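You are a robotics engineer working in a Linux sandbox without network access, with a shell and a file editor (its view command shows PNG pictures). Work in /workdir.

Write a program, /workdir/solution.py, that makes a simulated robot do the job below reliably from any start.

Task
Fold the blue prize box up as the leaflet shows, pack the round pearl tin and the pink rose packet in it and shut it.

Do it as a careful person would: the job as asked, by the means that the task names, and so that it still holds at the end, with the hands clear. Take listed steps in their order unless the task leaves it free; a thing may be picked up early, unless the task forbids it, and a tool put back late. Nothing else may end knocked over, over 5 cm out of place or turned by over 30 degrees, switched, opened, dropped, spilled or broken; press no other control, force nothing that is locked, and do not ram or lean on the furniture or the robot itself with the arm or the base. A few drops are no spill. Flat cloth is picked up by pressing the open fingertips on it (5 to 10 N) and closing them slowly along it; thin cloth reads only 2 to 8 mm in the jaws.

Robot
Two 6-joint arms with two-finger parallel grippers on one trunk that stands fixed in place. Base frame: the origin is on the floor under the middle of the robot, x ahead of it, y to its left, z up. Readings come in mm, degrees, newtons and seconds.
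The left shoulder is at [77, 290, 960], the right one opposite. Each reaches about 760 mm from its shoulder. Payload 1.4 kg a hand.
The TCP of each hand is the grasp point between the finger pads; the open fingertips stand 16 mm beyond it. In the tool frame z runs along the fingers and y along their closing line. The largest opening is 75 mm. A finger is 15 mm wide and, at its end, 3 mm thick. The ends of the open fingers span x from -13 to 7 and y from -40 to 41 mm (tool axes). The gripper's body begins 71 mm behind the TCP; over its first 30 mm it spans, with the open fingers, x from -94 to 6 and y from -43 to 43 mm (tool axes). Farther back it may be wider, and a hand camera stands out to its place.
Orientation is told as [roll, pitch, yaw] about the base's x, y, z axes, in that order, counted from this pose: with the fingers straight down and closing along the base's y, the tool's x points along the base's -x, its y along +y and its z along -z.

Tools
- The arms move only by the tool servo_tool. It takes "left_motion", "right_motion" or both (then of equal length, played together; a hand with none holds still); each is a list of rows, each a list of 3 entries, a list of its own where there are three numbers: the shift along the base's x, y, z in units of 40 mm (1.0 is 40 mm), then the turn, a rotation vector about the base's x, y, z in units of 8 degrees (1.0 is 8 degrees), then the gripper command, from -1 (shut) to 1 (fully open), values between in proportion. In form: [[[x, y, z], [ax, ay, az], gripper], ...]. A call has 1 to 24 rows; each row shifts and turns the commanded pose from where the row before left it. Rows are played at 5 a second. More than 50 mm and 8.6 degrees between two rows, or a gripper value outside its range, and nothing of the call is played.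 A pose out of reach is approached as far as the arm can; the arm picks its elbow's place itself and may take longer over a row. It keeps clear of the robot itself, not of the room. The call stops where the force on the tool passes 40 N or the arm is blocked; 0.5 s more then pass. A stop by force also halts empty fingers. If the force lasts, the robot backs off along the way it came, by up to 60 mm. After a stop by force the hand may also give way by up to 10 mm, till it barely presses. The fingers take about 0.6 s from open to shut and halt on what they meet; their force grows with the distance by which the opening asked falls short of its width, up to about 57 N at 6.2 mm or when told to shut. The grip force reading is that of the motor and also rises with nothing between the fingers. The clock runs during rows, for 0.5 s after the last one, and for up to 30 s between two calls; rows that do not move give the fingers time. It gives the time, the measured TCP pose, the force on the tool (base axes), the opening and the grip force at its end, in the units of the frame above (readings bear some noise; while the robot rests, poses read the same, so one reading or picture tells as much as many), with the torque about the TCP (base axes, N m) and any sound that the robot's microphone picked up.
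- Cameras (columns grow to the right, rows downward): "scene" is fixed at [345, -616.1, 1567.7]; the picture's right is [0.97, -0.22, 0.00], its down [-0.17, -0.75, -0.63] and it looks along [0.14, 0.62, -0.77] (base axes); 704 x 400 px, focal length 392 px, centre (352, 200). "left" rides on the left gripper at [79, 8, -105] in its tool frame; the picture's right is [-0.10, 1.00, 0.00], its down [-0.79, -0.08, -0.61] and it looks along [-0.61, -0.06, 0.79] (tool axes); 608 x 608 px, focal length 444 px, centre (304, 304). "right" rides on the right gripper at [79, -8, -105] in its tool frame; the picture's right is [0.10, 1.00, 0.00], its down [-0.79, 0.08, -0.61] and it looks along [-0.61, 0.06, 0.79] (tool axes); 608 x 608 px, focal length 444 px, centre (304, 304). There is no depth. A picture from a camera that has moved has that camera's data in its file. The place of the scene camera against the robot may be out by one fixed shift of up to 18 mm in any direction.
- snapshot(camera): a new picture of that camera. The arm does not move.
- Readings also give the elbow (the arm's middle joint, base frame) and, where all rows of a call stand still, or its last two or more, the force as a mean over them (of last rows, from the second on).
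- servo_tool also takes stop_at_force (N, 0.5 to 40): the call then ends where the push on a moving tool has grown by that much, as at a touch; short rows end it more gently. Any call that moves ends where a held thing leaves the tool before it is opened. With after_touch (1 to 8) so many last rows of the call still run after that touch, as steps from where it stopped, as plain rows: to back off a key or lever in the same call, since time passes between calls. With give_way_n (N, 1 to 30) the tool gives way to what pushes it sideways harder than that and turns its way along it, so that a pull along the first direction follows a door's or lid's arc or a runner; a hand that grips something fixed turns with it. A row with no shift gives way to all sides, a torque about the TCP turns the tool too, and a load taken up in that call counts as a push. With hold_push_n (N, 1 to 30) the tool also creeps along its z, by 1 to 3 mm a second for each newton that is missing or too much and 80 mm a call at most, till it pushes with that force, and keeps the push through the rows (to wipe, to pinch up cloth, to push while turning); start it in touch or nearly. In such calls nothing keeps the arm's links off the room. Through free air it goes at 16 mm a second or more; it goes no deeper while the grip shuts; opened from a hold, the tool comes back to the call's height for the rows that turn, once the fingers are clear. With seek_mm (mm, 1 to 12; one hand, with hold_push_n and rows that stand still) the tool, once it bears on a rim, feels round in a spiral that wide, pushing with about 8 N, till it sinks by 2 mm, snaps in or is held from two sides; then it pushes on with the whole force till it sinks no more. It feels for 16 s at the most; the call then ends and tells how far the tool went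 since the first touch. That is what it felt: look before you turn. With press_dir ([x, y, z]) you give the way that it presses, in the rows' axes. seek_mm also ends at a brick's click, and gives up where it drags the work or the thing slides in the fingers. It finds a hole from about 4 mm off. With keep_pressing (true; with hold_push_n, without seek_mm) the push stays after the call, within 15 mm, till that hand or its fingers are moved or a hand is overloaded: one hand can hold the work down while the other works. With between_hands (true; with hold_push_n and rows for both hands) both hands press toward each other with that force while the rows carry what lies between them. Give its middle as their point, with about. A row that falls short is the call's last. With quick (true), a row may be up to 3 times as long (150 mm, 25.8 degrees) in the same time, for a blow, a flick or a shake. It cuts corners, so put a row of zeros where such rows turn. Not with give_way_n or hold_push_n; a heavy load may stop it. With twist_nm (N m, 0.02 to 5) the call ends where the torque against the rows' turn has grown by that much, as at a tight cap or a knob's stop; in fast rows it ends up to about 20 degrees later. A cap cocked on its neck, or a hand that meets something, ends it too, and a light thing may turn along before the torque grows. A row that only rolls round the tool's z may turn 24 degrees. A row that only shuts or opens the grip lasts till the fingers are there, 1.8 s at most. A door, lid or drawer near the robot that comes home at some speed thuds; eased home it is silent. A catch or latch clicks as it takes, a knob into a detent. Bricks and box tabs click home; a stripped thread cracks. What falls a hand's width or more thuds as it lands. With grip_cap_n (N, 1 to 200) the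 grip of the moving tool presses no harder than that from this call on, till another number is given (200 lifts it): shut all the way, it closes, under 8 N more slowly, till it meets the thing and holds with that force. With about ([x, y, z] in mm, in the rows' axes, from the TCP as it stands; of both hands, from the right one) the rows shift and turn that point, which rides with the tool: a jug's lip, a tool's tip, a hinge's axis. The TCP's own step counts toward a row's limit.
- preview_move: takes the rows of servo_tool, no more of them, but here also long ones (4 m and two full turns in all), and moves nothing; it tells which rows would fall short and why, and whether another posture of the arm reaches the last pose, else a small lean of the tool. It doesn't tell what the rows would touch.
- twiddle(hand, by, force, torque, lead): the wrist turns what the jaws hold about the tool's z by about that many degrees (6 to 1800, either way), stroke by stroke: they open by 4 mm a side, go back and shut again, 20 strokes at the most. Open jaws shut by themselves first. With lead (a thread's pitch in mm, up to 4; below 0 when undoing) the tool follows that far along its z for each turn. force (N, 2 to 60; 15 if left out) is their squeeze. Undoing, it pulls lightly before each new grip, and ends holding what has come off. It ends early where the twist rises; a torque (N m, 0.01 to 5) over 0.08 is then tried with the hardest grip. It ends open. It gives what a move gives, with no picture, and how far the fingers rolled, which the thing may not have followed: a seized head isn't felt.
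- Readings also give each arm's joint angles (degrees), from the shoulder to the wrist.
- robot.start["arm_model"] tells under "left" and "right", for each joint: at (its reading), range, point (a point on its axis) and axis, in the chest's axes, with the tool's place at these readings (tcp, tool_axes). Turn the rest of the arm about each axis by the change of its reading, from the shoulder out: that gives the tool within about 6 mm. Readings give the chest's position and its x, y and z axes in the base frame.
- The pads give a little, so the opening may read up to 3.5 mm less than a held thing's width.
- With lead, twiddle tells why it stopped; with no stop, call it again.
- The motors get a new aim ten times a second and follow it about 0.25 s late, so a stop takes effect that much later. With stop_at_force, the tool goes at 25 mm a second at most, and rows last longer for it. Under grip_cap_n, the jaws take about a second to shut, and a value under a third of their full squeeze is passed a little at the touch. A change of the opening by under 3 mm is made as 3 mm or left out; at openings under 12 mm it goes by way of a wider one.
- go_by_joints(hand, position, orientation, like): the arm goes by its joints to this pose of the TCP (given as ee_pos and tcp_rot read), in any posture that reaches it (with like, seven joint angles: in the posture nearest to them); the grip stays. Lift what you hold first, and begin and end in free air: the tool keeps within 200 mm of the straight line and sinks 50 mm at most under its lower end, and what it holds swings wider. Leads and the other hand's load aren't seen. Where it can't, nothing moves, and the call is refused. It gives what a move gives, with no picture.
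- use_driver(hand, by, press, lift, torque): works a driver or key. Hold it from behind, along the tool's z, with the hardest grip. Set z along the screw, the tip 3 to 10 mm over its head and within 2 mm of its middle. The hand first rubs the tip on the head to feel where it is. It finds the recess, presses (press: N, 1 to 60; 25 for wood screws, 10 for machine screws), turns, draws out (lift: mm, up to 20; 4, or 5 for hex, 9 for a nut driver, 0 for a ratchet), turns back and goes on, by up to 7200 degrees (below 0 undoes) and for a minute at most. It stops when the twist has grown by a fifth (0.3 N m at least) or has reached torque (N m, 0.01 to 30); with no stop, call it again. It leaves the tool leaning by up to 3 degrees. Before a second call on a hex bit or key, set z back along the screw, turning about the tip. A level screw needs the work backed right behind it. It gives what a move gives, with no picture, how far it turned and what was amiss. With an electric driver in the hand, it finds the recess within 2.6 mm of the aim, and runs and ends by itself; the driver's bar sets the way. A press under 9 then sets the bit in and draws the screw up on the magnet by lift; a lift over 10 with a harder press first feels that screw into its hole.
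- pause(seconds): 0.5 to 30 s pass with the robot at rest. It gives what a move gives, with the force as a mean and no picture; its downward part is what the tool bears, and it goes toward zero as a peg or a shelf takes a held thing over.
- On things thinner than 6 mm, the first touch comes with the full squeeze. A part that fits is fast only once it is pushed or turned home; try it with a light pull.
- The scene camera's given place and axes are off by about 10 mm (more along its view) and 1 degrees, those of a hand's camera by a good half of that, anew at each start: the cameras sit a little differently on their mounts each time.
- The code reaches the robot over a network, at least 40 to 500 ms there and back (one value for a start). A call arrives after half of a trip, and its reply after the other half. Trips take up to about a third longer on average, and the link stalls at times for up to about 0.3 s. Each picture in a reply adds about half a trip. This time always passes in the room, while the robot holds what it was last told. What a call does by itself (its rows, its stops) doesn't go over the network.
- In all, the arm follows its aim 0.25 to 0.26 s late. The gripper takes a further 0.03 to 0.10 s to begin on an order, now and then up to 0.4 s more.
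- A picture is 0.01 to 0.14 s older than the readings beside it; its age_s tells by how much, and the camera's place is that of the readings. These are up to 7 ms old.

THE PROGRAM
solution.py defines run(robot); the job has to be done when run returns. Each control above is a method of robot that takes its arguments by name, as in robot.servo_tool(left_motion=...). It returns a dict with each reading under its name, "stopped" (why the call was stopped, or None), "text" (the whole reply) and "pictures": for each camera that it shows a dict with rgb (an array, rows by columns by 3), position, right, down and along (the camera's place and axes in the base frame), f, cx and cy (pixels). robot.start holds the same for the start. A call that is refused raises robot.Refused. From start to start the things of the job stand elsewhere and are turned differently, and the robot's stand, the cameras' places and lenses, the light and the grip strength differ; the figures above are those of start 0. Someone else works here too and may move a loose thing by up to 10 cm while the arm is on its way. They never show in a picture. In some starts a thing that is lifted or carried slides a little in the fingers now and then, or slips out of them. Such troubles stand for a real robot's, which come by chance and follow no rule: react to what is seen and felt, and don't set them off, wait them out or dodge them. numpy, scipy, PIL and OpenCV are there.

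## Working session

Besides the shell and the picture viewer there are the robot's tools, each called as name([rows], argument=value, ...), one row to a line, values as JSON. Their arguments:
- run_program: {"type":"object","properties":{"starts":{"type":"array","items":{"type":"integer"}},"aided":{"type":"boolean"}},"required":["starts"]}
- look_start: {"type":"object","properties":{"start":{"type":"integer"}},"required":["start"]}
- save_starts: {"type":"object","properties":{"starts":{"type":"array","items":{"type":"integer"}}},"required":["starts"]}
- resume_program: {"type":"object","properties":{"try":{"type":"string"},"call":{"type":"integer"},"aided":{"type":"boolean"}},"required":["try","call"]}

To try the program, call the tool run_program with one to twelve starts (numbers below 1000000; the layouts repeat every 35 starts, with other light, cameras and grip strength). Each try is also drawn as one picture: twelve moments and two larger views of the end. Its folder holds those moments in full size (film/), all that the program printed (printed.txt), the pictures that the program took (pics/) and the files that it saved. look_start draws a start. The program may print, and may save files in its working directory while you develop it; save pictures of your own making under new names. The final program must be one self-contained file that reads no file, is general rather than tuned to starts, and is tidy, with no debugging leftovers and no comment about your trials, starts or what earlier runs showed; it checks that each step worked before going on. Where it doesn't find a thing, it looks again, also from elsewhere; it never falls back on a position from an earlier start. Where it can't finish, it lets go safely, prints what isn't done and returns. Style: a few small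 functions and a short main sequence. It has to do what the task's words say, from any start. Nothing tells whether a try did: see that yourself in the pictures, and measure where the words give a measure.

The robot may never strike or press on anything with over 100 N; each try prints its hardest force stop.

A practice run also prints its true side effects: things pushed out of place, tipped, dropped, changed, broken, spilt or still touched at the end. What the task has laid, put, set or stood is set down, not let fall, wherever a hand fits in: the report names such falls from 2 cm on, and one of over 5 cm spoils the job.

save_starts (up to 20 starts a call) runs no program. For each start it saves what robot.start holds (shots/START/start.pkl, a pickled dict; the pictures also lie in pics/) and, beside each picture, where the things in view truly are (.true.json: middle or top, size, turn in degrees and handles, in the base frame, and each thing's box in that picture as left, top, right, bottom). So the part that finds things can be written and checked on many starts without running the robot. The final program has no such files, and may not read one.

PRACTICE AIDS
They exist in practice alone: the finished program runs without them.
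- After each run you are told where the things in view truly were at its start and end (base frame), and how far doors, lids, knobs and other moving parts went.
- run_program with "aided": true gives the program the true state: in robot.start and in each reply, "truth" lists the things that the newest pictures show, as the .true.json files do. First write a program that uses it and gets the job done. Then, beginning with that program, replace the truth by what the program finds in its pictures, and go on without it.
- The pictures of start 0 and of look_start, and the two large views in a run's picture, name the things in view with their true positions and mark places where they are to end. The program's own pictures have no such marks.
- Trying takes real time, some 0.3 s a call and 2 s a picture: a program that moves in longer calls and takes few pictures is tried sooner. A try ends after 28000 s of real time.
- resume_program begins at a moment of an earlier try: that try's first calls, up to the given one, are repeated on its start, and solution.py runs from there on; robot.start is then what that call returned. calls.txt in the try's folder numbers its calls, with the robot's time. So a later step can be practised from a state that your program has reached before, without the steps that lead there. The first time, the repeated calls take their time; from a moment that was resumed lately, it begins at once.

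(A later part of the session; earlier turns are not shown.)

```bash
cd /workdir; wc -l src/*.py dev/*.py; cat solution.py; cat src/a_base.py src/b_box.py
```

```text
   128 src/a_base.py
   126 src/b_box.py
   166 src/c_vision.py
   174 src/d_model.py
   154 src/e_rig.py
   183 src/f_plan.py
   163 src/g_fold.py
   132 src/h_look.py
   154 src/i_jobs.py
   105 src/j_pack.py
   118 src/k_main.py
    34 dev/body.py
    22 dev/col.py
    12 dev/core.py
    52 dev/dry.py
     4 dev/ed.py
    40 dev/err.py
    28 dev/err2.py
    56 dev/fit0.py
    69 dev/fit1.py
    28 dev/geo.py
    15 dev/kp.py
    97 dev/lab.py
   109 dev/lib.py
    12 dev/mont.py
    24 dev/ov.py
     9 dev/sh.py
    76 dev/steps.py
    17 dev/t1.py
     8 dev/t2.py
     7 dev/t3.py
    13 dev/t4.py
     8 dev/t5.py
     6 dev/v1.py
     8 dev/v2.py
    11 dev/v3.py
    15 dev/v4.py
    16 dev/v5.py
    16 dev/v6.py
    12 dev/v7.py
    11 dev/vis.py
  2438 total
import sys; sys.path.insert(0,'/workdir/dev')
from lab import *
def run(robot):
    play(Rig(Spy(robot)),STEPS)
"""Fold the blue prize box, pack the pearl tin and the rose packet in it and shut it.

Lengths are in mm and angles in degrees. In the box's frame the origin is under the middle of its floor,
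x points away from the robot, y towards the front wall and z up.
"""
import re
from contextlib import suppress
from copy import deepcopy
from functools import partial
from itertools import product

import cv2
import numpy as np
from scipy.spatial import cKDTree
from scipy.spatial.distance import cdist
from scipy.spatial.transform import Rotation

HANDS = {"left": 1, "right": -1}
OTHER = {"left": "right", "right": "left"}
X, Y, Z = np.eye(3)
TABLE = 750.0       # height of its top


class Failed(Exception):
    """A step of the job could not be done."""


# ---------------------------------------------------------------- geometry

def vec(*values):
    return np.array(values, float)


def unit(v):
    return v / np.maximum(np.linalg.norm(v, axis=-1, keepdims=True), 1e-9)


def grid(*ranges):
    return np.stack(np.meshgrid(*ranges, indexing="ij"), axis=-1).reshape(-1, len(ranges)).astype(float)


def turn(rotation_vector):
    return cv2.Rodrigues(np.radians(rotation_vector))[0]


def turn_vector(matrix):
    return Rotation.from_matrix(matrix).as_rotvec(degrees=True)


def tool_axes(roll, pitch, yaw):
    return Rotation.from_euler("xyz", [roll, pitch, yaw], degrees=True).as_matrix() @ np.diag([-1.0, 1, -1])


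# ---------------------------------------------------------------- arms

TIP = vec(1.5, 0, 16)           # middle of the shut fingers' end, in the tool frame
UPPER_ARM, FOREARM, WRIST, TOOL = vec(0, 0, 264), vec(-60, 0, 245), vec(0, 0, 74), vec(44, 0, 166.5)
JOINT_MIN, JOINT_MAX = vec(-148, -88, 32, -88, 2, -118), vec(173, 118, 175, 88, 178, 118)

STIFFNESS = np.radians(vec(80, 80, 80, 10, 10, 10))     # N m a degree
STICKING = vec(0.2, 0.4, 0.45, 0.3, 0.3, 0.3)           # how far each joint trails its command
FLEX = 0.07                                             # give that the joints' readings miss, as a share


def arm_root(hand):
    return vec(60, 300 * HANDS[hand], 960)


def joint_angles(hand, position, axes):
    """The joint angles for a TCP pose, and how much farther the arm could stretch."""
    side = HANDS[hand]
    wrist = position - axes @ TOOL - arm_root(hand)
    out = unit(wrist * (1, 1, 0))
    across = np.cross(Z, out)
    link = unit(axes[:, 2] - (axes[:, 2] @ across) * across)
    end = wrist - WRIST[2] * link - 20 * out
    upper, fore, span = UPPER_ARM[2], np.linalg.norm(FOREARM), np.linalg.norm(end)
    bend = np.arccos(np.clip((span ** 2 - upper ** 2 - fore ** 2) / (2 * upper * fore), -1, 1))
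    shoulder = np.arctan2(end @ out, end[2]) - np.arctan2(fore * np.sin(bend), upper + fore * np.cos(bend))
    elbow = bend + np.arctan2(-FOREARM[0], FOREARM[2])
    pitch = np.arctan2(link @ out, link[2]) % (2 * np.pi) - shoulder - elbow
    neutral = np.cross(across, link)
    roll = np.arctan2(np.cross(axes[:, 0], neutral) @ axes[:, 2], neutral @ axes[:, 0])
    angles = (-side * np.arctan2(out[1], out[0]), shoulder, elbow, pitch,
              np.pi / 2 + side * np.arcsin(axes[:, 2] @ across), side * roll)
    return np.degrees(angles), upper + fore - span


def joint_lines(hand, angles):
    """Direction of, and a point on, each joint's axis, and the TCP's pose."""
    side = HANDS[hand]
    links = (0 * X, 20 * X, UPPER_ARM, FOREARM, WRIST, 0 * X)
    hinges = (-side * Z, Y, Y, Y, -side * X, -side * Z)
    point, frame, directions, points = arm_root(hand), np.eye(3), [], []
    for link, hinge, angle in zip(links, hinges, angles - vec(0, 0, 0, 0, 90, 0)):
        point = point + frame @ link
        directions.append(frame @ hinge)
        points.append(point)
        frame = frame @ turn(hinge * angle)
    return np.array(directions), np.array(points), (point + frame @ TOOL, frame)


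def give_per_newton(hand, angles):
    """How far each joint's command must lead it for the fingertips to push along x, y or z."""
    directions, points, (position, axes) = joint_lines(hand, angles)
    return np.cross(directions, position + axes @ TIP - points) / 1000 / STIFFNESS[:, None] * (1 + FLEX)


def reach_margin(hand, position, axes):
    angles, stretch = joint_angles(hand, position, axes)
    return min(stretch - 3, np.min(angles - JOINT_MIN), np.min(JOINT_MAX - angles))


# Spread of an arm's faults: joint offsets, sag under weight (3 joints), play in the wrist (2), shift of its root.
ARM_SPREAD = np.r_[1, 1, 1, 2, 1.3, 2, [0.15] * 3, [0.3] * 2, [1.0] * 3]


def fault_effects(hand, position, axes):
    """Shift and turn of the TCP (6 rows) for a unit of each of the arm's faults."""
    directions, points, _ = joint_lines(hand, joint_angles(hand, position, axes)[0])
    masses = ((1, 1.4, (points[1] + points[2]) / 2), (2, 1.0, (points[2] + points[3]) / 2),
              (3, 0.45, 0.3 * points[3] + 0.7 * points[4]), (4, 1.1, points[4] + axes @ vec(5, 0, 65)))
    load = np.array([sum(9.81e-3 * mass * np.cross(Z, centre - points[j]) @ directions[j]
                         for last, mass, centre in masses if last >= j) for j in range(6)])
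    joints = np.c_[np.radians(np.cross(directions, position - points)), directions].T
    return np.c_[joints, joints[:, 1:4] * load[1:4], joints[:, 3:5] * np.tanh(load[3:5] / 0.1), np.eye(6)[:, :3]]


# ---------------------------------------------------------------- the box

CARD = 2.6                      # thickness
HALF_X, HALF_Y, WALL = 91.5, 81.5, 48.0


def both_halves(*points):
    return list(points) + [(-x, y) for x, y in reversed(points)]


def cutting_pattern():
    """For each panel: its parent, the way it points from its crease, the crease's distance and its outline."""
    panels = {
        "floor": (None, X, 0, both_halves((91.5, -81.5), (91.5, 81.5))),
        "front": ("floor", Y, 81.5, both_halves((91.5, 81.5), (91.5, 130.3))),
        "rim": ("front", Y, 129.5, both_halves((89, 129.5), (88.6, 136.5))),
        "inner": ("rim", Y, 136.5, both_halves((88.6, 136.5), (85.8, 182.4), (68.3, 182.4), (65.6, 185.4),
                                               (35.2, 185.4), (32.7, 182.4))),
        "back": ("floor", -Y, 81.6, both_halves((91.5, -130.4), (91.5, -81.5))),
        "lid": ("back", -Y, 129.7, both_halves((87.8, -283.2), (87.8, -129.7))),
        "flap": ("lid", -Y, 282.7, both_halves((70.4, -322.7), (82.2, -282.7)))}
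    halves = {
        "side": ("floor", X, 91.5, [(91.5, -79), (139.4, -79), (139.4, 79), (91.5, 79)]),
        "front ear": ("side", Y, 78.1, [(94.8, 78), (137.5, 78), (137.5, 118.1), (127.5, 138.1), (94.8, 138.1)]),
        "back ear": ("side", -Y, 78.1, [(94.8, -78), (94.8, -133.7), (127.5, -133.7), (137.5, -113.8), (137.5, -78)]),
        "wing": ("lid", X, 87.0, [(87, -276.4), (126.9, -260.6), (126.9, -179.9), (115.9, -158.7), (102.8, -142.4),
                                  (87, -134.7)])}
    for where, flip in (("far ", 1), ("near ", -1)):
        for name, (parent, way, crease, outline) in halves.items():
            panels[where + name] = (where + parent if parent == "side" else parent, way * (flip, 1, 1), crease,
                                    [(flip * x, y) for x, y in outline][::flip])
    return panels


PANELS = cutting_pattern()
NAMES = list(PANELS)
SLOTS = [[(x, 72.6), (x, 77.3), (x + 36.7, 77.3), (x + 36.7, 72.6)] for x in (32.0, -68.7)]


def carried_by():
    """Which creases (columns) move which panels (rows)."""
    table = np.eye(len(NAMES))
    for k, name in enumerate(NAMES[1:], 1):
        table[k] += table[NAMES.index(PANELS[name][0])]
    return table[:, 1:]


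def pattern_map():
    """The flat card as a picture of panel numbers, a pixel a millimetre; -1 beside it."""
    picture = np.full((2 * PATTERN_REACH, 2 * PATTERN_REACH), -1, np.int32)
    for k, outline in [(k, PANELS[name][3]) for k, name in enumerate(NAMES)] + [(-1, slot) for slot in SLOTS]:
        cv2.fillPoly(picture, [np.round(np.add(outline, PATTERN_REACH)).astype(np.int32)], k)
    return picture


def panel_at(spots):
    cells = np.clip(np.round(spots[..., :2]) + PATTERN_REACH, 0, 2 * PATTERN_REACH - 1).astype(int)
    return PATTERN[cells[..., 1], cells[..., 0]]


def edge_samples():
    """Points on the upper and lower edges of all panels: panel, place and the step to the next one."""
    rows = []
    for k, outline in [(k, PANELS[name][3]) for k, name in enumerate(NAMES)] + [(0, slot) for slot in SLOTS]:
        for a, b in zip(np.array(outline), np.roll(outline, -1, axis=0)):
            count = int(np.ceil(np.linalg.norm(b - a) / 2))
            rows += [(k, *(a + (b - a) * (i + 0.5) / count), z, *(b - a) / count, 0)
                     for i in range(count) for z in (0.1, CARD - 0.1)]
    rows = np.array(rows)
    return rows[:, 0].astype(int), rows[:, 1:4], rows[:, 4:]


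def face_samples():
    """Points spread over the faces and edges of all panels: panel and place."""
    spots = grid(np.arange(-144, 145, 12), np.arange(-318, 186, 12), [CARD])
    panels = panel_at(spots)
    return np.r_[panels[panels >= 0], EDGE_PANEL[::13]], np.r_[spots[panels >= 0], EDGE_POINT[::13]]


CARRIED_BY = carried_by()
PATTERN_REACH = 330
PATTERN = pattern_map()
EDGE_PANEL, EDGE_POINT, EDGE_STEP = edge_samples()
EDGE_IS_CUT = panel_at(EDGE_POINT + 1.5 * unit(np.cross(EDGE_STEP, Z))) < 0
FACE_PANEL, FACE_POINT = face_samples()


def fold(angles):
    """For these crease angles: each panel's turn and shift, and each crease's direction and place."""
    turns, shifts, directions, points = [np.eye(3)], [np.zeros(3)], [], []
    for name, angle in zip(NAMES[1:], angles):
        parent, way, crease, _ = PANELS[name]
        k, axis, point = NAMES.index(parent), np.cross(way, Z), way * crease + Z * CARD / 2
        directions.append(turns[k] @ axis)
        points.append(turns[k] @ point + shifts[k])
        turns.append(turns[k] @ turn(axis * angle))
        shifts.append(points[-1] - turns[-1] @ point)
    return [np.array(part) for part in (turns, shifts, directions, points)]


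def card_points(angles, flat="floor"):
    """Points all over the folded card, while the panel named flat lies on the table."""
    turns, shifts = fold(angles)[:2]
    base = NAMES.index(flat)
    return (np.einsum("nij,nj->ni", turns[FACE_PANEL], FACE_POINT) + shifts[FACE_PANEL] - shifts[base]) @ turns[base]


def raised_card(angles, flat="floor", without=()):
    """Points on the parts of the card that stand off the table."""
    points = card_points(angles, flat)
    return points[(points[:, 2] > 12) & ~np.isin(FACE_PANEL, [NAMES.index(name) for name in without])]


def with_angles(angles, changes):
    return np.array([changes.get(name, angle) for name, angle in zip(NAMES[1:], angles)])


def on_panel(angles, name, spot, flat="floor"):
    """Where a spot on a panel's outside is, which way the panel points and which way it folds,
    while the panel named flat lies on the table."""
    turns, shifts = fold(angles)[:2]
    k, base = NAMES.index(name), NAMES.index(flat)
    place = turns[k] @ vec(*spot, 0) + shifts[k] - shifts[base]
    return np.array([place, turns[k] @ PANELS[name][1], turns[k][:, 2]]) @ turns[base]
```

```bash
cd /workdir; cat src/c_vision.py src/d_model.py
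```

```text
# ---------------------------------------------------------------- pictures

class View:
    """A pinhole camera at a known pose."""

    def __init__(self, picture, position, axes):
        self.position, self.axes = position, axes
        self.focal, self.centre = picture["f"], vec(picture["cx"], picture["cy"])

    def local(self, points):
        return (points - self.position) @ self.axes

    def pixels(self, points):
        local = self.local(points)
        return local[..., :2] / np.maximum(local[..., 2:], 1.0) * self.focal + self.centre

    def rays(self, pixels):
        return unit(np.c_[(pixels - self.centre) / self.focal, np.ones(len(pixels))] @ self.axes.T)


def given_pose(picture):
    axes = np.array([picture["right"], picture["down"], picture["along"]]).T
    return np.array(picture["position"], float), Rotation.from_matrix(axes).as_matrix()


def camera_mount(start, hand):
    """The pose of a hand's camera in the tool frame, as the robot gives it."""
    (position, axes), tool = given_pose(start["pictures"][hand]), tool_axes(*start[hand + "_tcp_rot"])
    return tool.T @ (position - start[hand + "_ee_pos"]), tool.T @ axes


def sample(image, pixels):
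    pixels = (np.asarray(pixels) - 0.5).astype(np.float32)
    if pixels.ndim == 2:
        return sample(image, pixels[None] + 0.5)[0] if len(pixels) else np.zeros((0,) + image.shape[2:])
    return cv2.remap(image, pixels, None, cv2.INTER_LINEAR, borderMode=cv2.BORDER_REPLICATE)


def smooth(picture, sigma=0.9):
    return cv2.GaussianBlur(picture["rgb"].astype(np.float32), (0, 0), sigma)


def tint_of(rgb):
    """Red and blue against green, which is much the same in light and shade."""
    logs = np.log(rgb + 4)
    return logs[..., ::2] - logs[..., 1:2]


def wood_tint(picture):
    """The tint that a camera gives the table, from a picture that shows much of it."""
    rgb = smooth(picture).reshape(-1, 3)
    tints = tint_of(rgb[rgb[:, 0] > np.median(rgb[:, 0])])
    warmth = tints[:, 0] - tints[:, 1]
    return np.median(tints[warmth > np.percentile(warmth, 95) - 0.22], axis=0)


def ridge_points(image, least):
    """Places and uphill directions of the steps in a one-channel image."""
    gx, gy = cv2.Sobel(image, -1, 1, 0) / 8, cv2.Sobel(image, -1, 0, 1) / 8
    slope = np.hypot(gx, gy)
    found = cv2.Canny((gx * 16).astype(np.int16), (gy * 16).astype(np.int16), 16 * least, 24 * least, L2gradient=True)
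    v, u = np.nonzero(np.pad(found[3:-3, 3:-3], 3))
    v, u = v[::len(v) // 30000 + 1], u[::len(v) // 30000 + 1]
    pixels, normals = np.c_[u, v] + 0.5, unit(np.c_[gx[v, u], gy[v, u]])
    before, at, after = sample(slope, pixels - normals), slope[v, u], sample(slope, pixels + normals)
    peak = np.clip(0.5 * (before - after) / np.minimum(before - 2 * at + after, -1e-3), -1, 1)
    return pixels + normals * peak[:, None], normals


def gripper_mask(picture, view, opening):
    """The pixels that a hand hides from its own camera, whose view is given in the tool frame."""
    finger = vec((6, 0, 16), (-3, 0, 16), (6, 3, 16), (6, 0, -71), (6, 26, -71), (-85, 0, -71), (-85, 26, -71))
    parts = [(finger + Y * opening / 2) * (1, side, 1) for side in (1, -1)] + [grid((-94, 6), (-200, 200), (-57, -110))]
    mask = np.zeros(picture["rgb"].shape[:2], np.uint8)
    for corners in parts:
        cv2.fillConvexPoly(mask, cv2.convexHull(view.pixels(corners).astype(np.int32)), 1)
    return np.pad(cv2.dilate(mask, np.ones((17, 17), np.uint8))[4:-4, 4:-4], 4, constant_values=1) > 0


WOOD, BLUE, PINK, PALE, HIDDEN = range(5)
TINTS = np.float32([(0, 0), (-0.57, 0.68), (0.12, 0.45), (-0.16, 0.3)])     # as against that of the wood


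class Shot:
    """A hand camera's picture, with the kind of surface at each pixel and the places where blue card ends."""

    def __init__(self, hand, picture, wood, hidden):
        self.hand, self.picture = hand, picture
        rgb = smooth(picture)
        unlike = np.linalg.norm((tint_of(rgb) - wood)[:, :, None] - TINTS, axis=-1)
        self.kinds = np.where(hidden, HIDDEN, np.argmin(unlike * (1.5, 1, 1, 1), axis=-1)).astype(np.uint8)
        pixels, normals = ridge_points(rgb[..., 0] - 0.6 * rgb[..., 2], 1.5)
        inside = np.min([sample(unlike[..., BLUE], pixels - k * normals) for k in (2.5, 5, 8)], axis=0)
        outside = np.max([sample(unlike[..., BLUE], pixels + k * normals) for k in (1, 2.5)], axis=0)
        keep = (inside < 0.25) & (outside > np.maximum(inside + 0.15, 0.25))
        self.edges, self.normals = pixels[keep], normals[keep]

    def kind_at(self, pixels):
        cells = np.clip(pixels, 0, np.subtract(self.kinds.shape[::-1], 1)).astype(int)
        return self.kinds[cells[..., 1], cells[..., 0]]

    def nearest_edges(self, pixels, normals, lever):
        """For each expected bit of edge, the nearest seen one that faces the same way, and how far off it is."""
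        seen = np.r_[np.c_[self.edges, self.normals * lever], [[1e4] * 4]]
        gaps, nearest = cKDTree(seen).query(np.c_[pixels, normals * lever])
        return seen[nearest, :2], gaps


def card_depths(eye, rays, turns, shifts):
    """How far each ray goes till it meets the folded card."""
    depths = np.full(len(rays), np.inf)
    for k, (frame, shift) in enumerate(zip(turns, shifts)):
        start, ways = (eye - shift) @ frame, rays @ frame
        for height in (0, CARD):
            lengths = (height - start[2]) / (ways[:, 2] + 1e-12)
            hit = (lengths > 0) & (panel_at(start + lengths[:, None] * ways) == k)
            depths[hit] = np.minimum(depths, lengths)[hit]
    return depths


def expected_edges(shot, view, angles):
    """The edge samples at which blue should end in a view, against the background or against a raw cut edge:
    indices, pixels, outward directions and lengths."""
    turns, shifts = fold(angles)[:2]
    frames = turns[EDGE_PANEL]
    points = np.einsum("nij,nj->ni", frames, EDGE_POINT) + shifts[EDGE_PANEL]
    steps = np.einsum("nij,nj->ni", frames, EDGE_STEP)
    cut, face = unit(np.cross(steps, frames[:, :, 2])), frames[:, :, 2] * np.sign(EDGE_POINT[:, 2:] - 1)
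    sight, pixels = view.position - points, view.pixels(points)
    cut_shows, face_shows = np.sum(sight * cut, axis=1) > 0, np.sum(sight * face, axis=1) > 0
    along = view.pixels(points + steps) - pixels
    normals = unit(along)[:, ::-1] * (1, -1)
    widths = np.sum((view.pixels(points - CARD * face) - pixels) * normals, axis=1)
    outward = np.sign(np.sum((view.pixels(points + cut + face) - pixels) * normals, axis=1))
    outward = np.where(cut_shows & face_shows, np.sign(widths), outward)
    index = np.flatnonzero((cut_shows | face_shows) & (shot.kind_at(pixels) != HIDDEN))
    beyond = pixels[index] + (2.5 * outward[:, None] * normals)[index]
    depths = card_depths(view.position, view.rays(beyond), turns, shifts)
    outline = np.isinf(depths) & (cut_shows != face_shows)[index]
    raw = (EDGE_IS_CUT & cut_shows & (np.abs(widths) > 1.3))[index] & np.isfinite(depths)
    raw &= (depths > np.linalg.norm(sight[index], axis=1) - 4) & (points[index, 2] > 12)
    normals = normals[index] * np.where(outline, outward[index], np.sign(widths[index]))[:, None]
    index = index[outline | raw]
    return index, pixels[index], normals[outline | raw], np.linalg.norm(along[index], axis=1)


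def find_fingertip(picture, view, side, opening, reach=48):
    """How far a finger's end is from where a view in the tool frame expects it (pixels), and how clear it is."""
    corners = vec((6, 6.6, -4), (6, 2.4, 15), (6, 1.6, 16), (6, 0, 16), (-3, 0, 16), (-23, 0, -4))
    corners = view.pixels((corners + Y * opening / 2) * (1, side, 1))
    shade = np.log(smooth(picture) + 8)
    gx, gy = cv2.Sobel(shade, -1, 1, 0) / 8, cv2.Sobel(shade, -1, 0, 1) / 8
    shifts = np.stack(np.meshgrid(*[np.arange(-reach, reach, 0.5)] * 2), axis=-1)
    scores = []
    for a, b in zip(corners, corners[1:]):
        normal = unit(b - a)[::-1] * (1, -1)
        for point in np.linspace(a, b, int(np.linalg.norm(b - a) / 3) + 4)[1:-1]:
            step = sample(gx, shifts + point) * normal[0] + sample(gy, shifts + point) * normal[1]
            along = sample(gx, shifts + point) * normal[1] - sample(gy, shifts + point) * normal[0]
            excess = np.maximum(np.linalg.norm(step, axis=-1) - np.linalg.norm(along, axis=-1), 0)
            scores.append(np.sqrt(excess))
    score = np.mean(scores, axis=0)
    best = np.unravel_index(np.argmax(score), score.shape)
    return shifts[best], score[best]


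# ---------------------------------------------------------------- what is where

PLAY = 0.15         # how far the joints stray from their usual faults in any one picture
BOX_POSE = [0, 1, 5]


class World:
    """A Kalman estimate of the arms' faults, the cameras' mounts, the box's pose and its crease angles."""

    def __init__(self):
        spreads = {"box": [15, 15, 0.3, 0.05, 0.05, 3], "creases": [0.05] * (len(NAMES) - 1)}
        for hand in HANDS:
            spreads.update({hand: ARM_SPREAD, hand + " camera": [6, 4.5, 6] + [0.6] * 3, hand + " play": [PLAY] * 6})
        ends = np.cumsum([len(spread) for spread in spreads.values()])
        self.part = {name: np.arange(end - len(spread), end) for (name, spread), end in zip(spreads.items(), ends)}
        self.state = np.zeros(ends[-1])
        self.state[2] = TABLE
        self.cover = np.diag(np.concatenate(list(spreads.values())) ** 2.0)
        self.mounts = {}

    def __getitem__(self, name):
        return self.state[self.part[name]]

    def reset(self, index, values, spreads):
        """Replaces a part of the estimate by a fresh guess."""
        self.state[index] = values
        self.cover[index, :] = self.cover[:, index] = 0
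        self.cover[index, index] = np.square(spreads)

    def loosen(self, shift):
        """Allows for the box having shifted by about this much, and its started creases having settled."""
        self.cover[BOX_POSE, BOX_POSE] += np.square([shift, shift, shift / 3])
        started = self.part["creases"][self["creases"] > 3]
        self.cover[started, started] += (shift / 3) ** 2

    def expect(self, crease, angle, spread):
        self.reset(self.part["creases"][NAMES.index(crease) - 1], angle, spread)

    def angle(self, crease):
        return self["creases"][NAMES.index(crease) - 1]

    def doubt(self, crease):
        return np.sqrt(np.diag(self.cover)[self.part["creases"][NAMES.index(crease) - 1]])

    def box(self):
        pose = self["box"]
        return pose[:3], turn([pose[3], pose[4], 0]) @ turn(Z * pose[5])

    def true_pose(self, hand, position, axes):
        error = fault_effects(hand, position, axes) @ self[hand]
        return position + error[:3], turn(error[3:]) @ axes

    def read_pose(self, hand, position, axes):
        """What the arm reads when its TCP is truly at this pose."""
        error = fault_effects(hand, position, axes) @ self[hand]
        error = fault_effects(hand, position - error[:3], turn(-error[3:]) @ axes) @ self[hand]
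        return position - error[:3], turn(-error[3:]) @ axes

    def camera(self, shot):
        """A shot's true view in the base frame, and how the state shifts and turns it (6 rows)."""
        hand, (position, axes) = shot.hand, given_pose(shot.picture)
        (offset, tilt), mount = self.mounts[hand], self[hand + " camera"]
        tool = axes @ tilt.T
        tcp = position - tool @ offset
        faults, effects = fault_effects(hand, tcp, tool), np.zeros((6, len(self.state)))
        error = faults @ self[hand] + faults[:, :6] @ self[hand + " play"]
        tool = turn(error[3:]) @ tool
        lever = tool @ (offset + mount[:3])
        faults[:3] += np.radians(np.cross(faults[3:].T, lever)).T
        effects[:, self.part[hand]], effects[:, self.part[hand + " play"]] = faults, faults[:, :6]
        effects[:, self.part[hand + " camera"]] = np.kron(np.eye(2), tool)
        return View(shot.picture, tcp + error[:3] + lever, tool @ turn(mount[3:]) @ tilt), effects

    def box_view(self, shot):
        view, (origin, frame) = self.camera(shot)[0], self.box()
        return View(shot.picture, frame.T @ (view.position - origin), frame.T @ view.axes)

    def tool_view(self, hand, picture):
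        (offset, tilt), mount = self.mounts[hand], self[hand + " camera"]
        return View(picture, offset + mount[:3], turn(mount[3:]) @ tilt)

    def solve(self, prior, misses, slopes, weights):
        """One Gauss-Newton step from the state so far; gives the covariance that goes with it."""
        weighted = slopes.T * weights
        cover = np.linalg.solve(np.eye(len(prior)) + self.cover @ weighted @ slopes, self.cover)
        self.state = prior - cover @ weighted @ (misses + slopes @ (prior - self.state))
        return (cover + cover.T) / 2

    def see_fingers(self, hand, picture, opening):
        """Finds how a hand's camera sits on its mount from its own open fingers."""
        (offset, tilt), prior = self.mounts[hand], self.state.copy()
        nominal = View(picture, offset, tilt)
        shifts, scores = zip(*[find_fingertip(picture, nominal, side, opening) for side in (1, -1)])
        if min(scores) < 0.3 or np.linalg.norm(shifts[0] - shifts[1]) > 25:
            return False
        ends = np.array([vec(3, side * (opening / 2 + 1), 9) for side in (1, -1)])
        seen = nominal.pixels(ends) + shifts
        for _ in range(3):
            view = self.tool_view(hand, picture)
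            slopes = np.zeros((4, len(prior)))
            twice = np.repeat(ends, 2, axis=0)
            pulls = pixel_slopes(view, twice, np.tile(np.eye(2), (2, 1)))
            slopes[:, self.part[hand + " camera"]] = -twist_slopes(pulls, twice - view.position)
            cover = self.solve(prior, (view.pixels(ends) - seen).ravel(), slopes, np.ones(4))
        self.cover = cover
        return True

    def edge_misses(self, shot, index, pixels, normals):
        """How far the edge samples lie beyond the pixels matched to them, and how the state changes that."""
        view, effects = self.camera(shot)
        (origin, frame), (turns, shifts, directions, hinges) = self.box(), fold(self["creases"])
        panels = EDGE_PANEL[index]
        local = np.einsum("nij,nj->ni", turns[panels], EDGE_POINT[index]) + shifts[panels]
        points = local @ frame.T + origin
        pulls = pixel_slopes(view, points, normals)
        slopes = -twist_slopes(pulls, points - view.position) @ effects
        slopes[:, self.part["box"]] = twist_slopes(pulls, points - origin)
        swings = np.radians(np.cross(directions, local[:, None] - hinges))
        slopes[:, self.part["creases"]] = np.einsum("nki,ni->nk", swings, pulls @ frame) * CARRIED_BY[panels]
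        return np.sum((view.pixels(points) - pixels) * normals, axis=1), slopes

    def matches(self, shot, scale):
        """The edges expected in a shot: misses, slopes, weights, panels, lengths and whether they are seen."""
        index, pixels, normals, lengths = expected_edges(shot, self.box_view(shot), self["creases"])
        seen, gaps = shot.nearest_edges(pixels, normals, 5 + 3 * scale)
        misses, slopes = self.edge_misses(shot, index, seen, normals)
        weights = lengths / 16 / (1 + (gaps / (2 * scale + 1.5)) ** 4) / (scale ** 2 + misses ** 2)
        return misses, slopes, weights, EDGE_PANEL[index], lengths, gaps < 3

    def fit(self, shots, scales=(20, 12, 8, 5, 3, 2, 1, 1)):
        """Fits the estimate to the card's edges in one shot from each hand, or from one of them.
        Gives for each panel the length of edge that is expected and the length that is seen."""
        for shot in shots:
            self.reset(self.part[shot.hand + " play"], 0, PLAY)
        prior = self.state.copy()
        for scale in scales:
            *terms, panels, lengths, seen = map(np.concatenate, zip(*[self.matches(shot, scale) for shot in shots]))
            cover = self.solve(prior, *terms)
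        self.cover = cover
        return np.bincount(panels, lengths, len(NAMES)), np.bincount(panels, lengths * seen, len(NAMES))

    def search(self, shots, thing, pose, reach, yaws, step=12):
        """The pose (x, y, yaw) near this one at which a thing's points show the surfaces that they should,
        and its score, which is about 1 for one clear sighting."""
        (points, rewards), views = thing, [self.camera(shot)[0] for shot in shots]
        for _ in range(3):
            places = grid(*[np.arange(-way, way + 0.1, step) for way in reach], [TABLE]) + (*pose[:2], 0)
            scores = np.zeros((len(yaws), len(places)))
            for (k, yaw), (shot, view) in product(enumerate(yaws), zip(shots, views)):
                kinds = shot.kind_at(view.pixels(places[:, None] + points @ turn(Z * (pose[2] + yaw)).T))
                scores[k] += np.maximum(rewards[range(len(points)), kinds].mean(axis=1), 0) ** 3
            k, place = np.unravel_index(np.argmax(scores), scores.shape)
            pose, reach, step = vec(*places[place, :2], pose[2] + yaws[k]), (step, step), step / 3
            yaws = np.linspace(-1, 1, 7) * (yaws[1] - yaws[0]) if len(yaws) > 1 else [0]
        return pose, np.cbrt(np.max(scores))

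    def search_box(self, shots, reach):
        """Puts the box where its shape covers the most blue and the least table."""
        points = card_points(self["creases"])[::9]
        box = points, np.tile(vec(-1, 1, -0.3, -0.3, 0), (len(points), 1))
        self.reset(BOX_POSE, self.search(shots, box, self.state[BOX_POSE], reach, range(-48, 49, 12), 20)[0], (15, 15, 4))


def pixel_slopes(view, points, normals):
    """How far the points' pixels move along the normals for a shift of the points."""
    local = view.local(points)
    along = -np.sum(normals * local[:, :2], axis=1) / local[:, 2]
    return np.c_[normals, along] * (view.focal / local[:, 2:]) @ view.axes.T


def twist_slopes(pulls, levers):
    return np.c_[pulls, np.radians(np.cross(levers, pulls))]
```

```bash
cd /workdir; cat src/e_rig.py src/f_plan.py
```

```text
# ---------------------------------------------------------------- moving

class Aim:
    """Where a hand's fingertips are to be, how wide apart, what force they are to exert, and in how many rows.
    Along way, the force is adjusted until they get there. Along feel, they find out where the card truly is."""

    def __init__(self, tip, axes, opening=0.0, push=(0, 0, 0), rows=1, way=None, feel=None):
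        self.tip, self.axes, self.opening, self.push = np.array(tip, float), axes, opening, np.array(push, float)
        self.rows, self.way, self.feel = rows, way, feel

    def towards(self, other, share):
        return Aim(self.tip + share * (other.tip - self.tip),
                   turn(share * turn_vector(other.axes @ self.axes.T)) @ self.axes,
                   self.opening + share * (other.opening - self.opening), self.push + share * (other.push - self.push))

    def placed(self, origin, frame):
        return Aim(origin + frame @ self.tip, frame @ self.axes, self.opening, frame @ self.push, self.rows)

    def but(self, shift=0, **changes):
        return Aim(**{**vars(self), "tip": self.tip + shift, "rows": 1, "way": None, "feel": None, **changes})


def row_moves(poses):
    return np.array([((b[0] - a[0]) / 40, turn_vector(b[1] @ a[1].T) / 8) for a, b in zip(poses, poses[1:])])


def row(shift, spin, opening):
    return [shift.tolist(), spin.tolist(), float(opening / 37.5 - 1)]


def swap_sides(text):
    return re.sub("left|right", lambda word: OTHER[word[0]], text)


class Mirrored:
    """The robot as seen in a mirror, so that a box whose lid lies to the left is folded like any other."""
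    FLIP = vec(1, -1, 1)

    def __init__(self, robot):
        self.robot, self.start = robot, self.flipped("", robot.start)

    def flipped(self, name, value):
        if isinstance(value, dict):
            return {swap_sides(key): value["rgb"].shape[1] - part if key == "cx" else self.flipped(key, part)
                    for key, part in value.items()} | ({"right": -self.FLIP * value["right"]} if "rgb" in value else {})
        if name.endswith(("_ee_pos", "_tcp_rot")) or name in ("position", "down", "along"):
            return self.FLIP * value * (-1 if name.endswith("_rot") else 1)
        if name.endswith("_motion"):
            return [[(self.FLIP * shift).tolist(), (-self.FLIP * spin).tolist(), grip] for shift, spin, grip in value]
        return value[:, ::-1] if name == "rgb" else swap_sides(value) if isinstance(value, str) else value

    def __getattr__(self, tool):
        return lambda **arguments: self.flipped("", getattr(self.robot, tool)(**self.flipped("", arguments)))


class Rig:
    """The robot, moved by the true places of its fingertips."""

    def __init__(self, robot):
        self.robot, self.reading, self.world = robot, robot.start, World()
        self.command, self.aim, self.lead, self.wood, self.obstacles = {}, {}, {}, {}, np.zeros((1, 3))
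        self.table, self.gifts = None, {}
        for hand in HANDS:
            self.settle(hand, 75)

    def settle(self, hand, opening):
        """Takes the place where a hand has come to rest as its aim."""
        position, axes = self.world.true_pose(hand, *self.read(hand))
        self.command[hand], self.lead[hand] = self.read(hand), np.zeros(6)
        self.aim[hand] = Aim(position + axes @ TIP, axes, opening)

    def read(self, hand):
        return np.array(self.reading[hand + "_ee_pos"]), tool_axes(*self.reading[hand + "_tcp_rot"])

    def in_box(self, aim):
        origin, frame = self.world.box()
        return aim.placed(-frame.T @ origin, frame.T)

    def state(self, hand):
        """Where a hand truly is in the box's frame, with its force as the give of its joints tells it."""
        angles = joint_angles(hand, *self.read(hand))[0]
        give = joint_angles(hand, *self.command[hand])[0] - angles - self.lead[hand]
        position, axes = self.world.true_pose(hand, *joint_lines(hand, angles - FLEX * give)[2])
        push = np.linalg.lstsq(give_per_newton(hand, angles) / STICKING[:, None], (1 + FLEX) * give / STICKING,
                               rcond=None)[0]
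        return self.in_box(Aim(position + axes @ TIP, axes, self.reading[hand + "_opening"], push))

    def angles_for(self, hand, aim):
        return joint_angles(hand, *self.world.read_pose(hand, aim.tip - aim.axes @ TIP, aim.axes))[0]

    def steps(self, paths, pace, rest):
        """Each hand's path cut into one aim a row, in the base frame."""
        steps = {hand: [self.aim[hand]] for hand in paths}
        for stage in zip(*paths.values()):
            legs = [(steps[hand][-1], aim.placed(*self.world.box())) for hand, aim in zip(paths, stage)]
            count = int(max(max(np.linalg.norm(b.tip - a.tip) / pace, np.linalg.norm(b.push - a.push) / 4, b.rows - 1,
                                np.linalg.norm(turn_vector(b.axes @ a.axes.T)) / 6) for a, b in legs)) + 1
            for hand, (a, b) in zip(paths, legs):
                steps[hand] += [a.towards(b, (k + 1) / count) for k in range(count)]
        return {hand: aims + aims[-1:] * rest for hand, aims in steps.items()}

    def commands(self, hand, aims):
        """The poses to command so that the soft, sticking joints bring the hand to these aims."""
        angles, poses = [self.angles_for(hand, aim) for aim in aims], [self.command[hand]]
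        for aim, before, now in zip(aims[1:], angles, angles[1:]):
            self.lead[hand] = np.clip(self.lead[hand] + 2 * (now - before), -STICKING, STICKING)
            poses.append(joint_lines(hand, now + self.lead[hand] + give_per_newton(hand, now) @ aim.push)[2])
        return poses

    def move(self, paths, pace=30, rest=0, **options):
        """Takes each given hand through its list of aims, pace mm a row; tells whether they went all the way."""
        steps, rows = self.steps(paths, pace, rest), {hand: [] for hand in paths}
        poses = {hand: self.commands(hand, aims) for hand, aims in steps.items()}
        moves = {hand: row_moves(way) for hand, way in poses.items()}
        parts = np.max([np.linalg.norm(way, axis=2) / (1.2, 1.05) for way in moves.values()], axis=(0, 2)) // 1 + 1
        for hand in paths:
            for (shift, spin), aim, count in zip(moves[hand], steps[hand][1:], parts.astype(int)):
                rows[hand] += [row(shift / count, spin / count, aim.opening)] * count
        for first in range(0, len(rows[hand]), 24):
            self.reading = self.robot.servo_tool(**{hand + "_motion": rows[hand][first:first + 24] for hand in rows},
                                                 **options)
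            if self.reading["stopped"] or "out of reach" in self.reading["text"]:
                for hand in paths:
                    self.settle(hand, steps[hand][-1].opening)
                return False
        for hand in paths:
            self.command[hand], self.aim[hand] = poses[hand][-1], steps[hand][-1]
        return True

    def objection(self, paths):
        """Why the robot would not take the hands through these aims, if so."""
        motions = {}
        for hand, path in paths.items():
            aims = [path[k].placed(*self.world.box()) for k in np.unique(np.linspace(0, len(path) - 1, 24, dtype=int))]
            poses = [self.command[hand]]
            for aim in aims:
                angles = self.angles_for(hand, aim)
                poses.append(joint_lines(hand, angles + give_per_newton(hand, angles) @ aim.push)[2])
            motions[hand + "_motion"] = [row(*move, aim.opening) for move, aim in zip(row_moves(poses), aims)]
        lines = self.robot.preview_move(**motions)["text"].splitlines()
        return " ".join(line for line in lines if "fall short" in line)

    def go(self, hand, *aims, **options):
        return self.move({hand: aims}, **options)

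    def shot(self, hand, calibrate=False):
        picture, opening = self.robot.snapshot(camera=hand)["pictures"][hand], self.reading[hand + "_opening"]
        if hand not in self.world.mounts:
            self.world.mounts[hand], self.wood[hand] = camera_mount(self.robot.start, hand), wood_tint(picture)
        if calibrate:
            self.world.see_fingers(hand, picture, 75)
        return Shot(hand, picture, self.wood[hand], gripper_mask(picture, self.world.tool_view(hand, picture), opening))


# ---------------------------------------------------------------- choosing how to hold the hands

BEAM = vec(-100, -450, 800), vec(152, 450, 855)     # corners of the beam that carries the arms
ARM_GAP = 30
APPROACH = 4        # number of aims on a hand's way through free air
PARKED = 350, 300, 210, 0, -20, -72
MOST_LEAD = 110     # the robot calls an arm blocked when its command leads it by much more


def aim_angles(hand, aim):
    return joint_angles(hand, aim.tip - aim.axes @ TIP, aim.axes)[0]


def arm_balls(hand, angles, opening):
    """Centres and radii of balls that fill an arm, the fingers first."""
    directions, points, (position, axes) = joint_lines(hand, angles)
    rods = [((1.5, side * (opening / 2 + 1), 13, 3), (x, side * (opening / 2 + 12), -62, 12))
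            for side in (1, -1) for x in (-6, -38, -70)]
    rods += [((x, -32, -80, 13), (x, 32, -80, 13)) for x in (-8, -44, -80)]
    rods += [((-44, 0, -105, 30), (-44, 0, -170, 30)), ((-20, 0, -118, 6), (87, 8 * HANDS[hand], -115, 17))]
    rods = np.array(rods)
    rods[..., :3] = rods[..., :3] @ axes.T + position
    motor = directions[4] * HANDS[hand]
    links = [(points[4] + 30 * motor, points[4] + 62 * motor), (points[3], points[4] + 45 * motor),
             (points[3] - 12 * directions[3], points[3] + 12 * directions[3]), (points[3], points[2])]
    rods = np.r_[rods, np.insert(links, 3, 34, axis=2)]
    return np.linspace(rods[:, 0], rods[:, 1], 7, axis=1).reshape(-1, 4)


def gap_between(balls, others):
    return np.min(cdist(balls[:, :3], others[:, :3]) - balls[:, 3:] - others[:, 3], initial=99)


def body_gap(hand, balls):
    centres, radii = balls[:-14, :3], balls[:-14, 3]
    return min(np.min(np.linalg.norm(centres - np.clip(centres, *BEAM), axis=1) - radii) - 4,
               np.min(np.linalg.norm((centres - arm_root(hand))[:, :2], axis=1) - radii) - 75)


def stances(ahead, backs, asides, spins):
    """Ways to hold a hand, with their costs: the camera side faces ahead, then the hand is spun and leant.
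    The first lean of each list is the best one."""
    upright = np.c_[ahead, np.cross(-Z, ahead), -Z]
    return [(((back - backs[0]) / 15) ** 2 + ((aside - asides[0]) / 20) ** 2,
             turn(np.cross(ahead, Z) * back) @ turn(ahead * aside) @ turn(Z * spin) @ upright)
            for back, aside, spin in product(backs, asides, spins)]


def by_joints(hand, start, end, count):
    """Aims on the way from one aim to another when every joint turns evenly."""
    way = np.linspace(aim_angles(hand, start), aim_angles(hand, end), count + 1)[1:]
    evenly = np.linspace((start.tip[2], start.opening), (end.tip[2], end.opening), count + 1)[1:]
    poses = [joint_lines(hand, angles)[2] for angles in way]
    return [Aim((*(position + axes @ TIP)[:2], height), axes, opening)
            for (position, axes), (height, opening) in zip(poses, evenly)]


def above(aim, height=85):
    return aim.but(Z * max(height - aim.tip[2], 15), push=0 * Z)


def lookout(hand, x, y, height, roll, pitch, yaw):
    """A pose for the left hand in the base frame, or its mirror image for the right."""
    side = HANDS[hand]
    return Aim((x, y * side, TABLE + height), tool_axes(roll * side, pitch, yaw * side), 75)


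def fits(rig, hand, path, card):
    """What it costs an arm to follow a path and the balls that it sweeps; None if it cannot."""
    box = rig.world.box()
    aims = [aim.placed(*box) for aim in path[:2:-2] + path[2::-1] + [above(path[0])]]
    swept, spare = [], 99
    for aim in aims + by_joints(hand, aims[-1], lookout(hand, *PARKED), 9)[:5]:
        angles = aim_angles(hand, aim)
        pushing = angles + give_per_newton(hand, angles) @ aim.push
        spare = min(spare, *(np.minimum(angles, pushing) - JOINT_MIN), *(JOINT_MAX - np.maximum(angles, pushing)))
        if spare < 4:
            return None
        balls = arm_balls(hand, angles, aim.opening)
        spare = min(spare, body_gap(hand, balls), 2 * np.min(card.query(balls[:, :3], distance_upper_bound=90)[0] - balls[:, 3]),
                    np.min((balls[:, 2] - balls[:, 3])[balls[:, 3] > 11]) - box[0][2] - 10)
        swept.append(balls)
        if aim.push.any():
            swept.append(arm_balls(hand, pushing, aim.opening) - (0, 0, 0, 12))
            lead = np.linalg.norm(joint_lines(hand, pushing)[2][0] + aim.axes @ TIP - aim.tip)
            spare = min(spare, body_gap(hand, swept[-1]) - 18, (MOST_LEAD - lead) / 2)
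        if spare < 4:
            return None
    return 12 / spare, np.concatenate(swept)


def options(rig, hand, route, choices, card):
    """The paths that a hand can follow clear of the card, cheapest first. route gives the path for a stance."""
    origin, frame = rig.world.box()
    card = cKDTree(np.r_[card @ frame.T + origin, rig.obstacles])
    found = []
    for cost, axes in choices:
        path = route(axes)
        fit = fits(rig, hand, path, card)
        if fit:
            found.append((cost + fit[0], path, fit[1]))
    return sorted(found, key=lambda option: option[0])


def approach(rig, hand, aim):
    """Aims that take a hand through free air to this one."""
    return [rig.in_box(step) for step in by_joints(hand, rig.aim[hand], aim.placed(*rig.world.box()), APPROACH)]


def letting_go(aim, opening):
    return [aim.but(push=0 * Z, opening=opening, rows=4), above(aim.but(opening=opening))]


def whole_paths(rig, paths):
    """The paths with their ways in and out; a hand that is done first stays till the other is."""
    length = max(map(len, paths.values()))
    return {hand: approach(rig, hand, above(path[0])) + [path[0].but(12 * Z), path[0].but(rows=3)] + path[1:]
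            + [path[-1].but()] * (length - len(path)) + letting_go(path[-1], max(path[0].opening, path[-1].opening))
            for hand, path in paths.items()}


def plan(rig, *jobs):
    """The cheapest paths for one of these jobs. A job gives, for each hand that takes part, a route and stances."""
    choices = [(sum(option[0] for option in chosen), job, chosen) for job in jobs
               for chosen in product(*[options(rig, hand, *job[hand]) for hand in job])]
    gap, refused = ARM_GAP, []
    for _, job, chosen in sorted(choices, key=lambda choice: choice[0])[:6000]:
        _, paths, balls = zip(*chosen)
        if any(path in refused for path in paths):
            continue
        if len(balls) == 1 or (gap_between(balls[0][::3], balls[1][::3]) > gap < gap_between(*balls)):
            whole = whole_paths(rig, dict(zip(job, paths)))
            objection = rig.objection(whole)
            if not objection:
                return whole
            if "other arm" in objection:
                gap = max(gap + 2, gap_between(balls[0], balls[-1]) - 5)
            else:
                refused += [path for hand, path in zip(job, paths) if hand in objection]
    raise Failed("the hands cannot get at it")


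def follow(rig, paths):
    """Plays a plan. Where a finger slips off or is held up, the hands are lifted and the answer is False."""
    lead, *helpers = sorted(paths, key=lambda hand: -sum(aim.way is not None for aim in paths[hand]))
    first, extra, offset = APPROACH, 0 * Z, 0 * Z
    if not (rig.move({hand: path[:first] for hand, path in paths.items()}, pace=40, rest=1) and still_there(rig, paths)):
        return False
    for k, aim in enumerate(paths[lead]):
        if aim.way is None and aim.feel is None and k + 1 < len(paths[lead]):
            continue
        way, feel = (0 * Z if direction is None else direction for direction in (aim.way, aim.feel))
        for again in range(3):
            stage = {lead: [step.but(offset, push=step.push + extra * step.push.any(), rows=2 if again else step.rows)
                            for step in paths[lead][first:k + 1]]}
            for hand in helpers:
                stage[hand] = [hold.but(push=(*(-0.8 * step.push[:2] * hold.push.any()), hold.push[2]), rows=1 if again else hold.rows)
                               for hold, step in zip(paths[hand][first:], stage[lead])]
            moved, first = rig.move(stage, pace=40), k
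            miss = aim.tip + offset - rig.state(lead).tip
            DEBUG(rig, lead, '%d x(%.1f,%.1f,%.1f) m(%.0f,%.0f,%.0f)' % (k - 4, *extra, *miss), paths)
            if not moved and "left the tool" in rig.reading["text"]:
                continue
            extra = np.clip(extra + 0.08 * miss * way.any(), -4, 4)
            if not moved or miss @ way < 5 or np.linalg.norm(miss) > 30:
                break
        if not moved or miss @ way > 12 or abs(miss @ feel) > 16 or np.linalg.norm(miss) > 30:
            for hand in (lead, *helpers):
                rig.go(hand, *letting_go(rig.state(hand), paths[hand][-1].opening))
            return False
        first, offset = k + 1, offset - feel * (miss @ feel)
    return True


def travel(rig, aims):
    if not rig.move({hand: approach(rig, hand, aim) for hand, aim in aims.items()}, pace=40, rest=1):
        raise Failed("an arm was held up on its way")


def park(rig, pose=PARKED, hands=HANDS):
    travel(rig, {hand: rig.in_box(lookout(hand, *pose)) for hand in hands})
```

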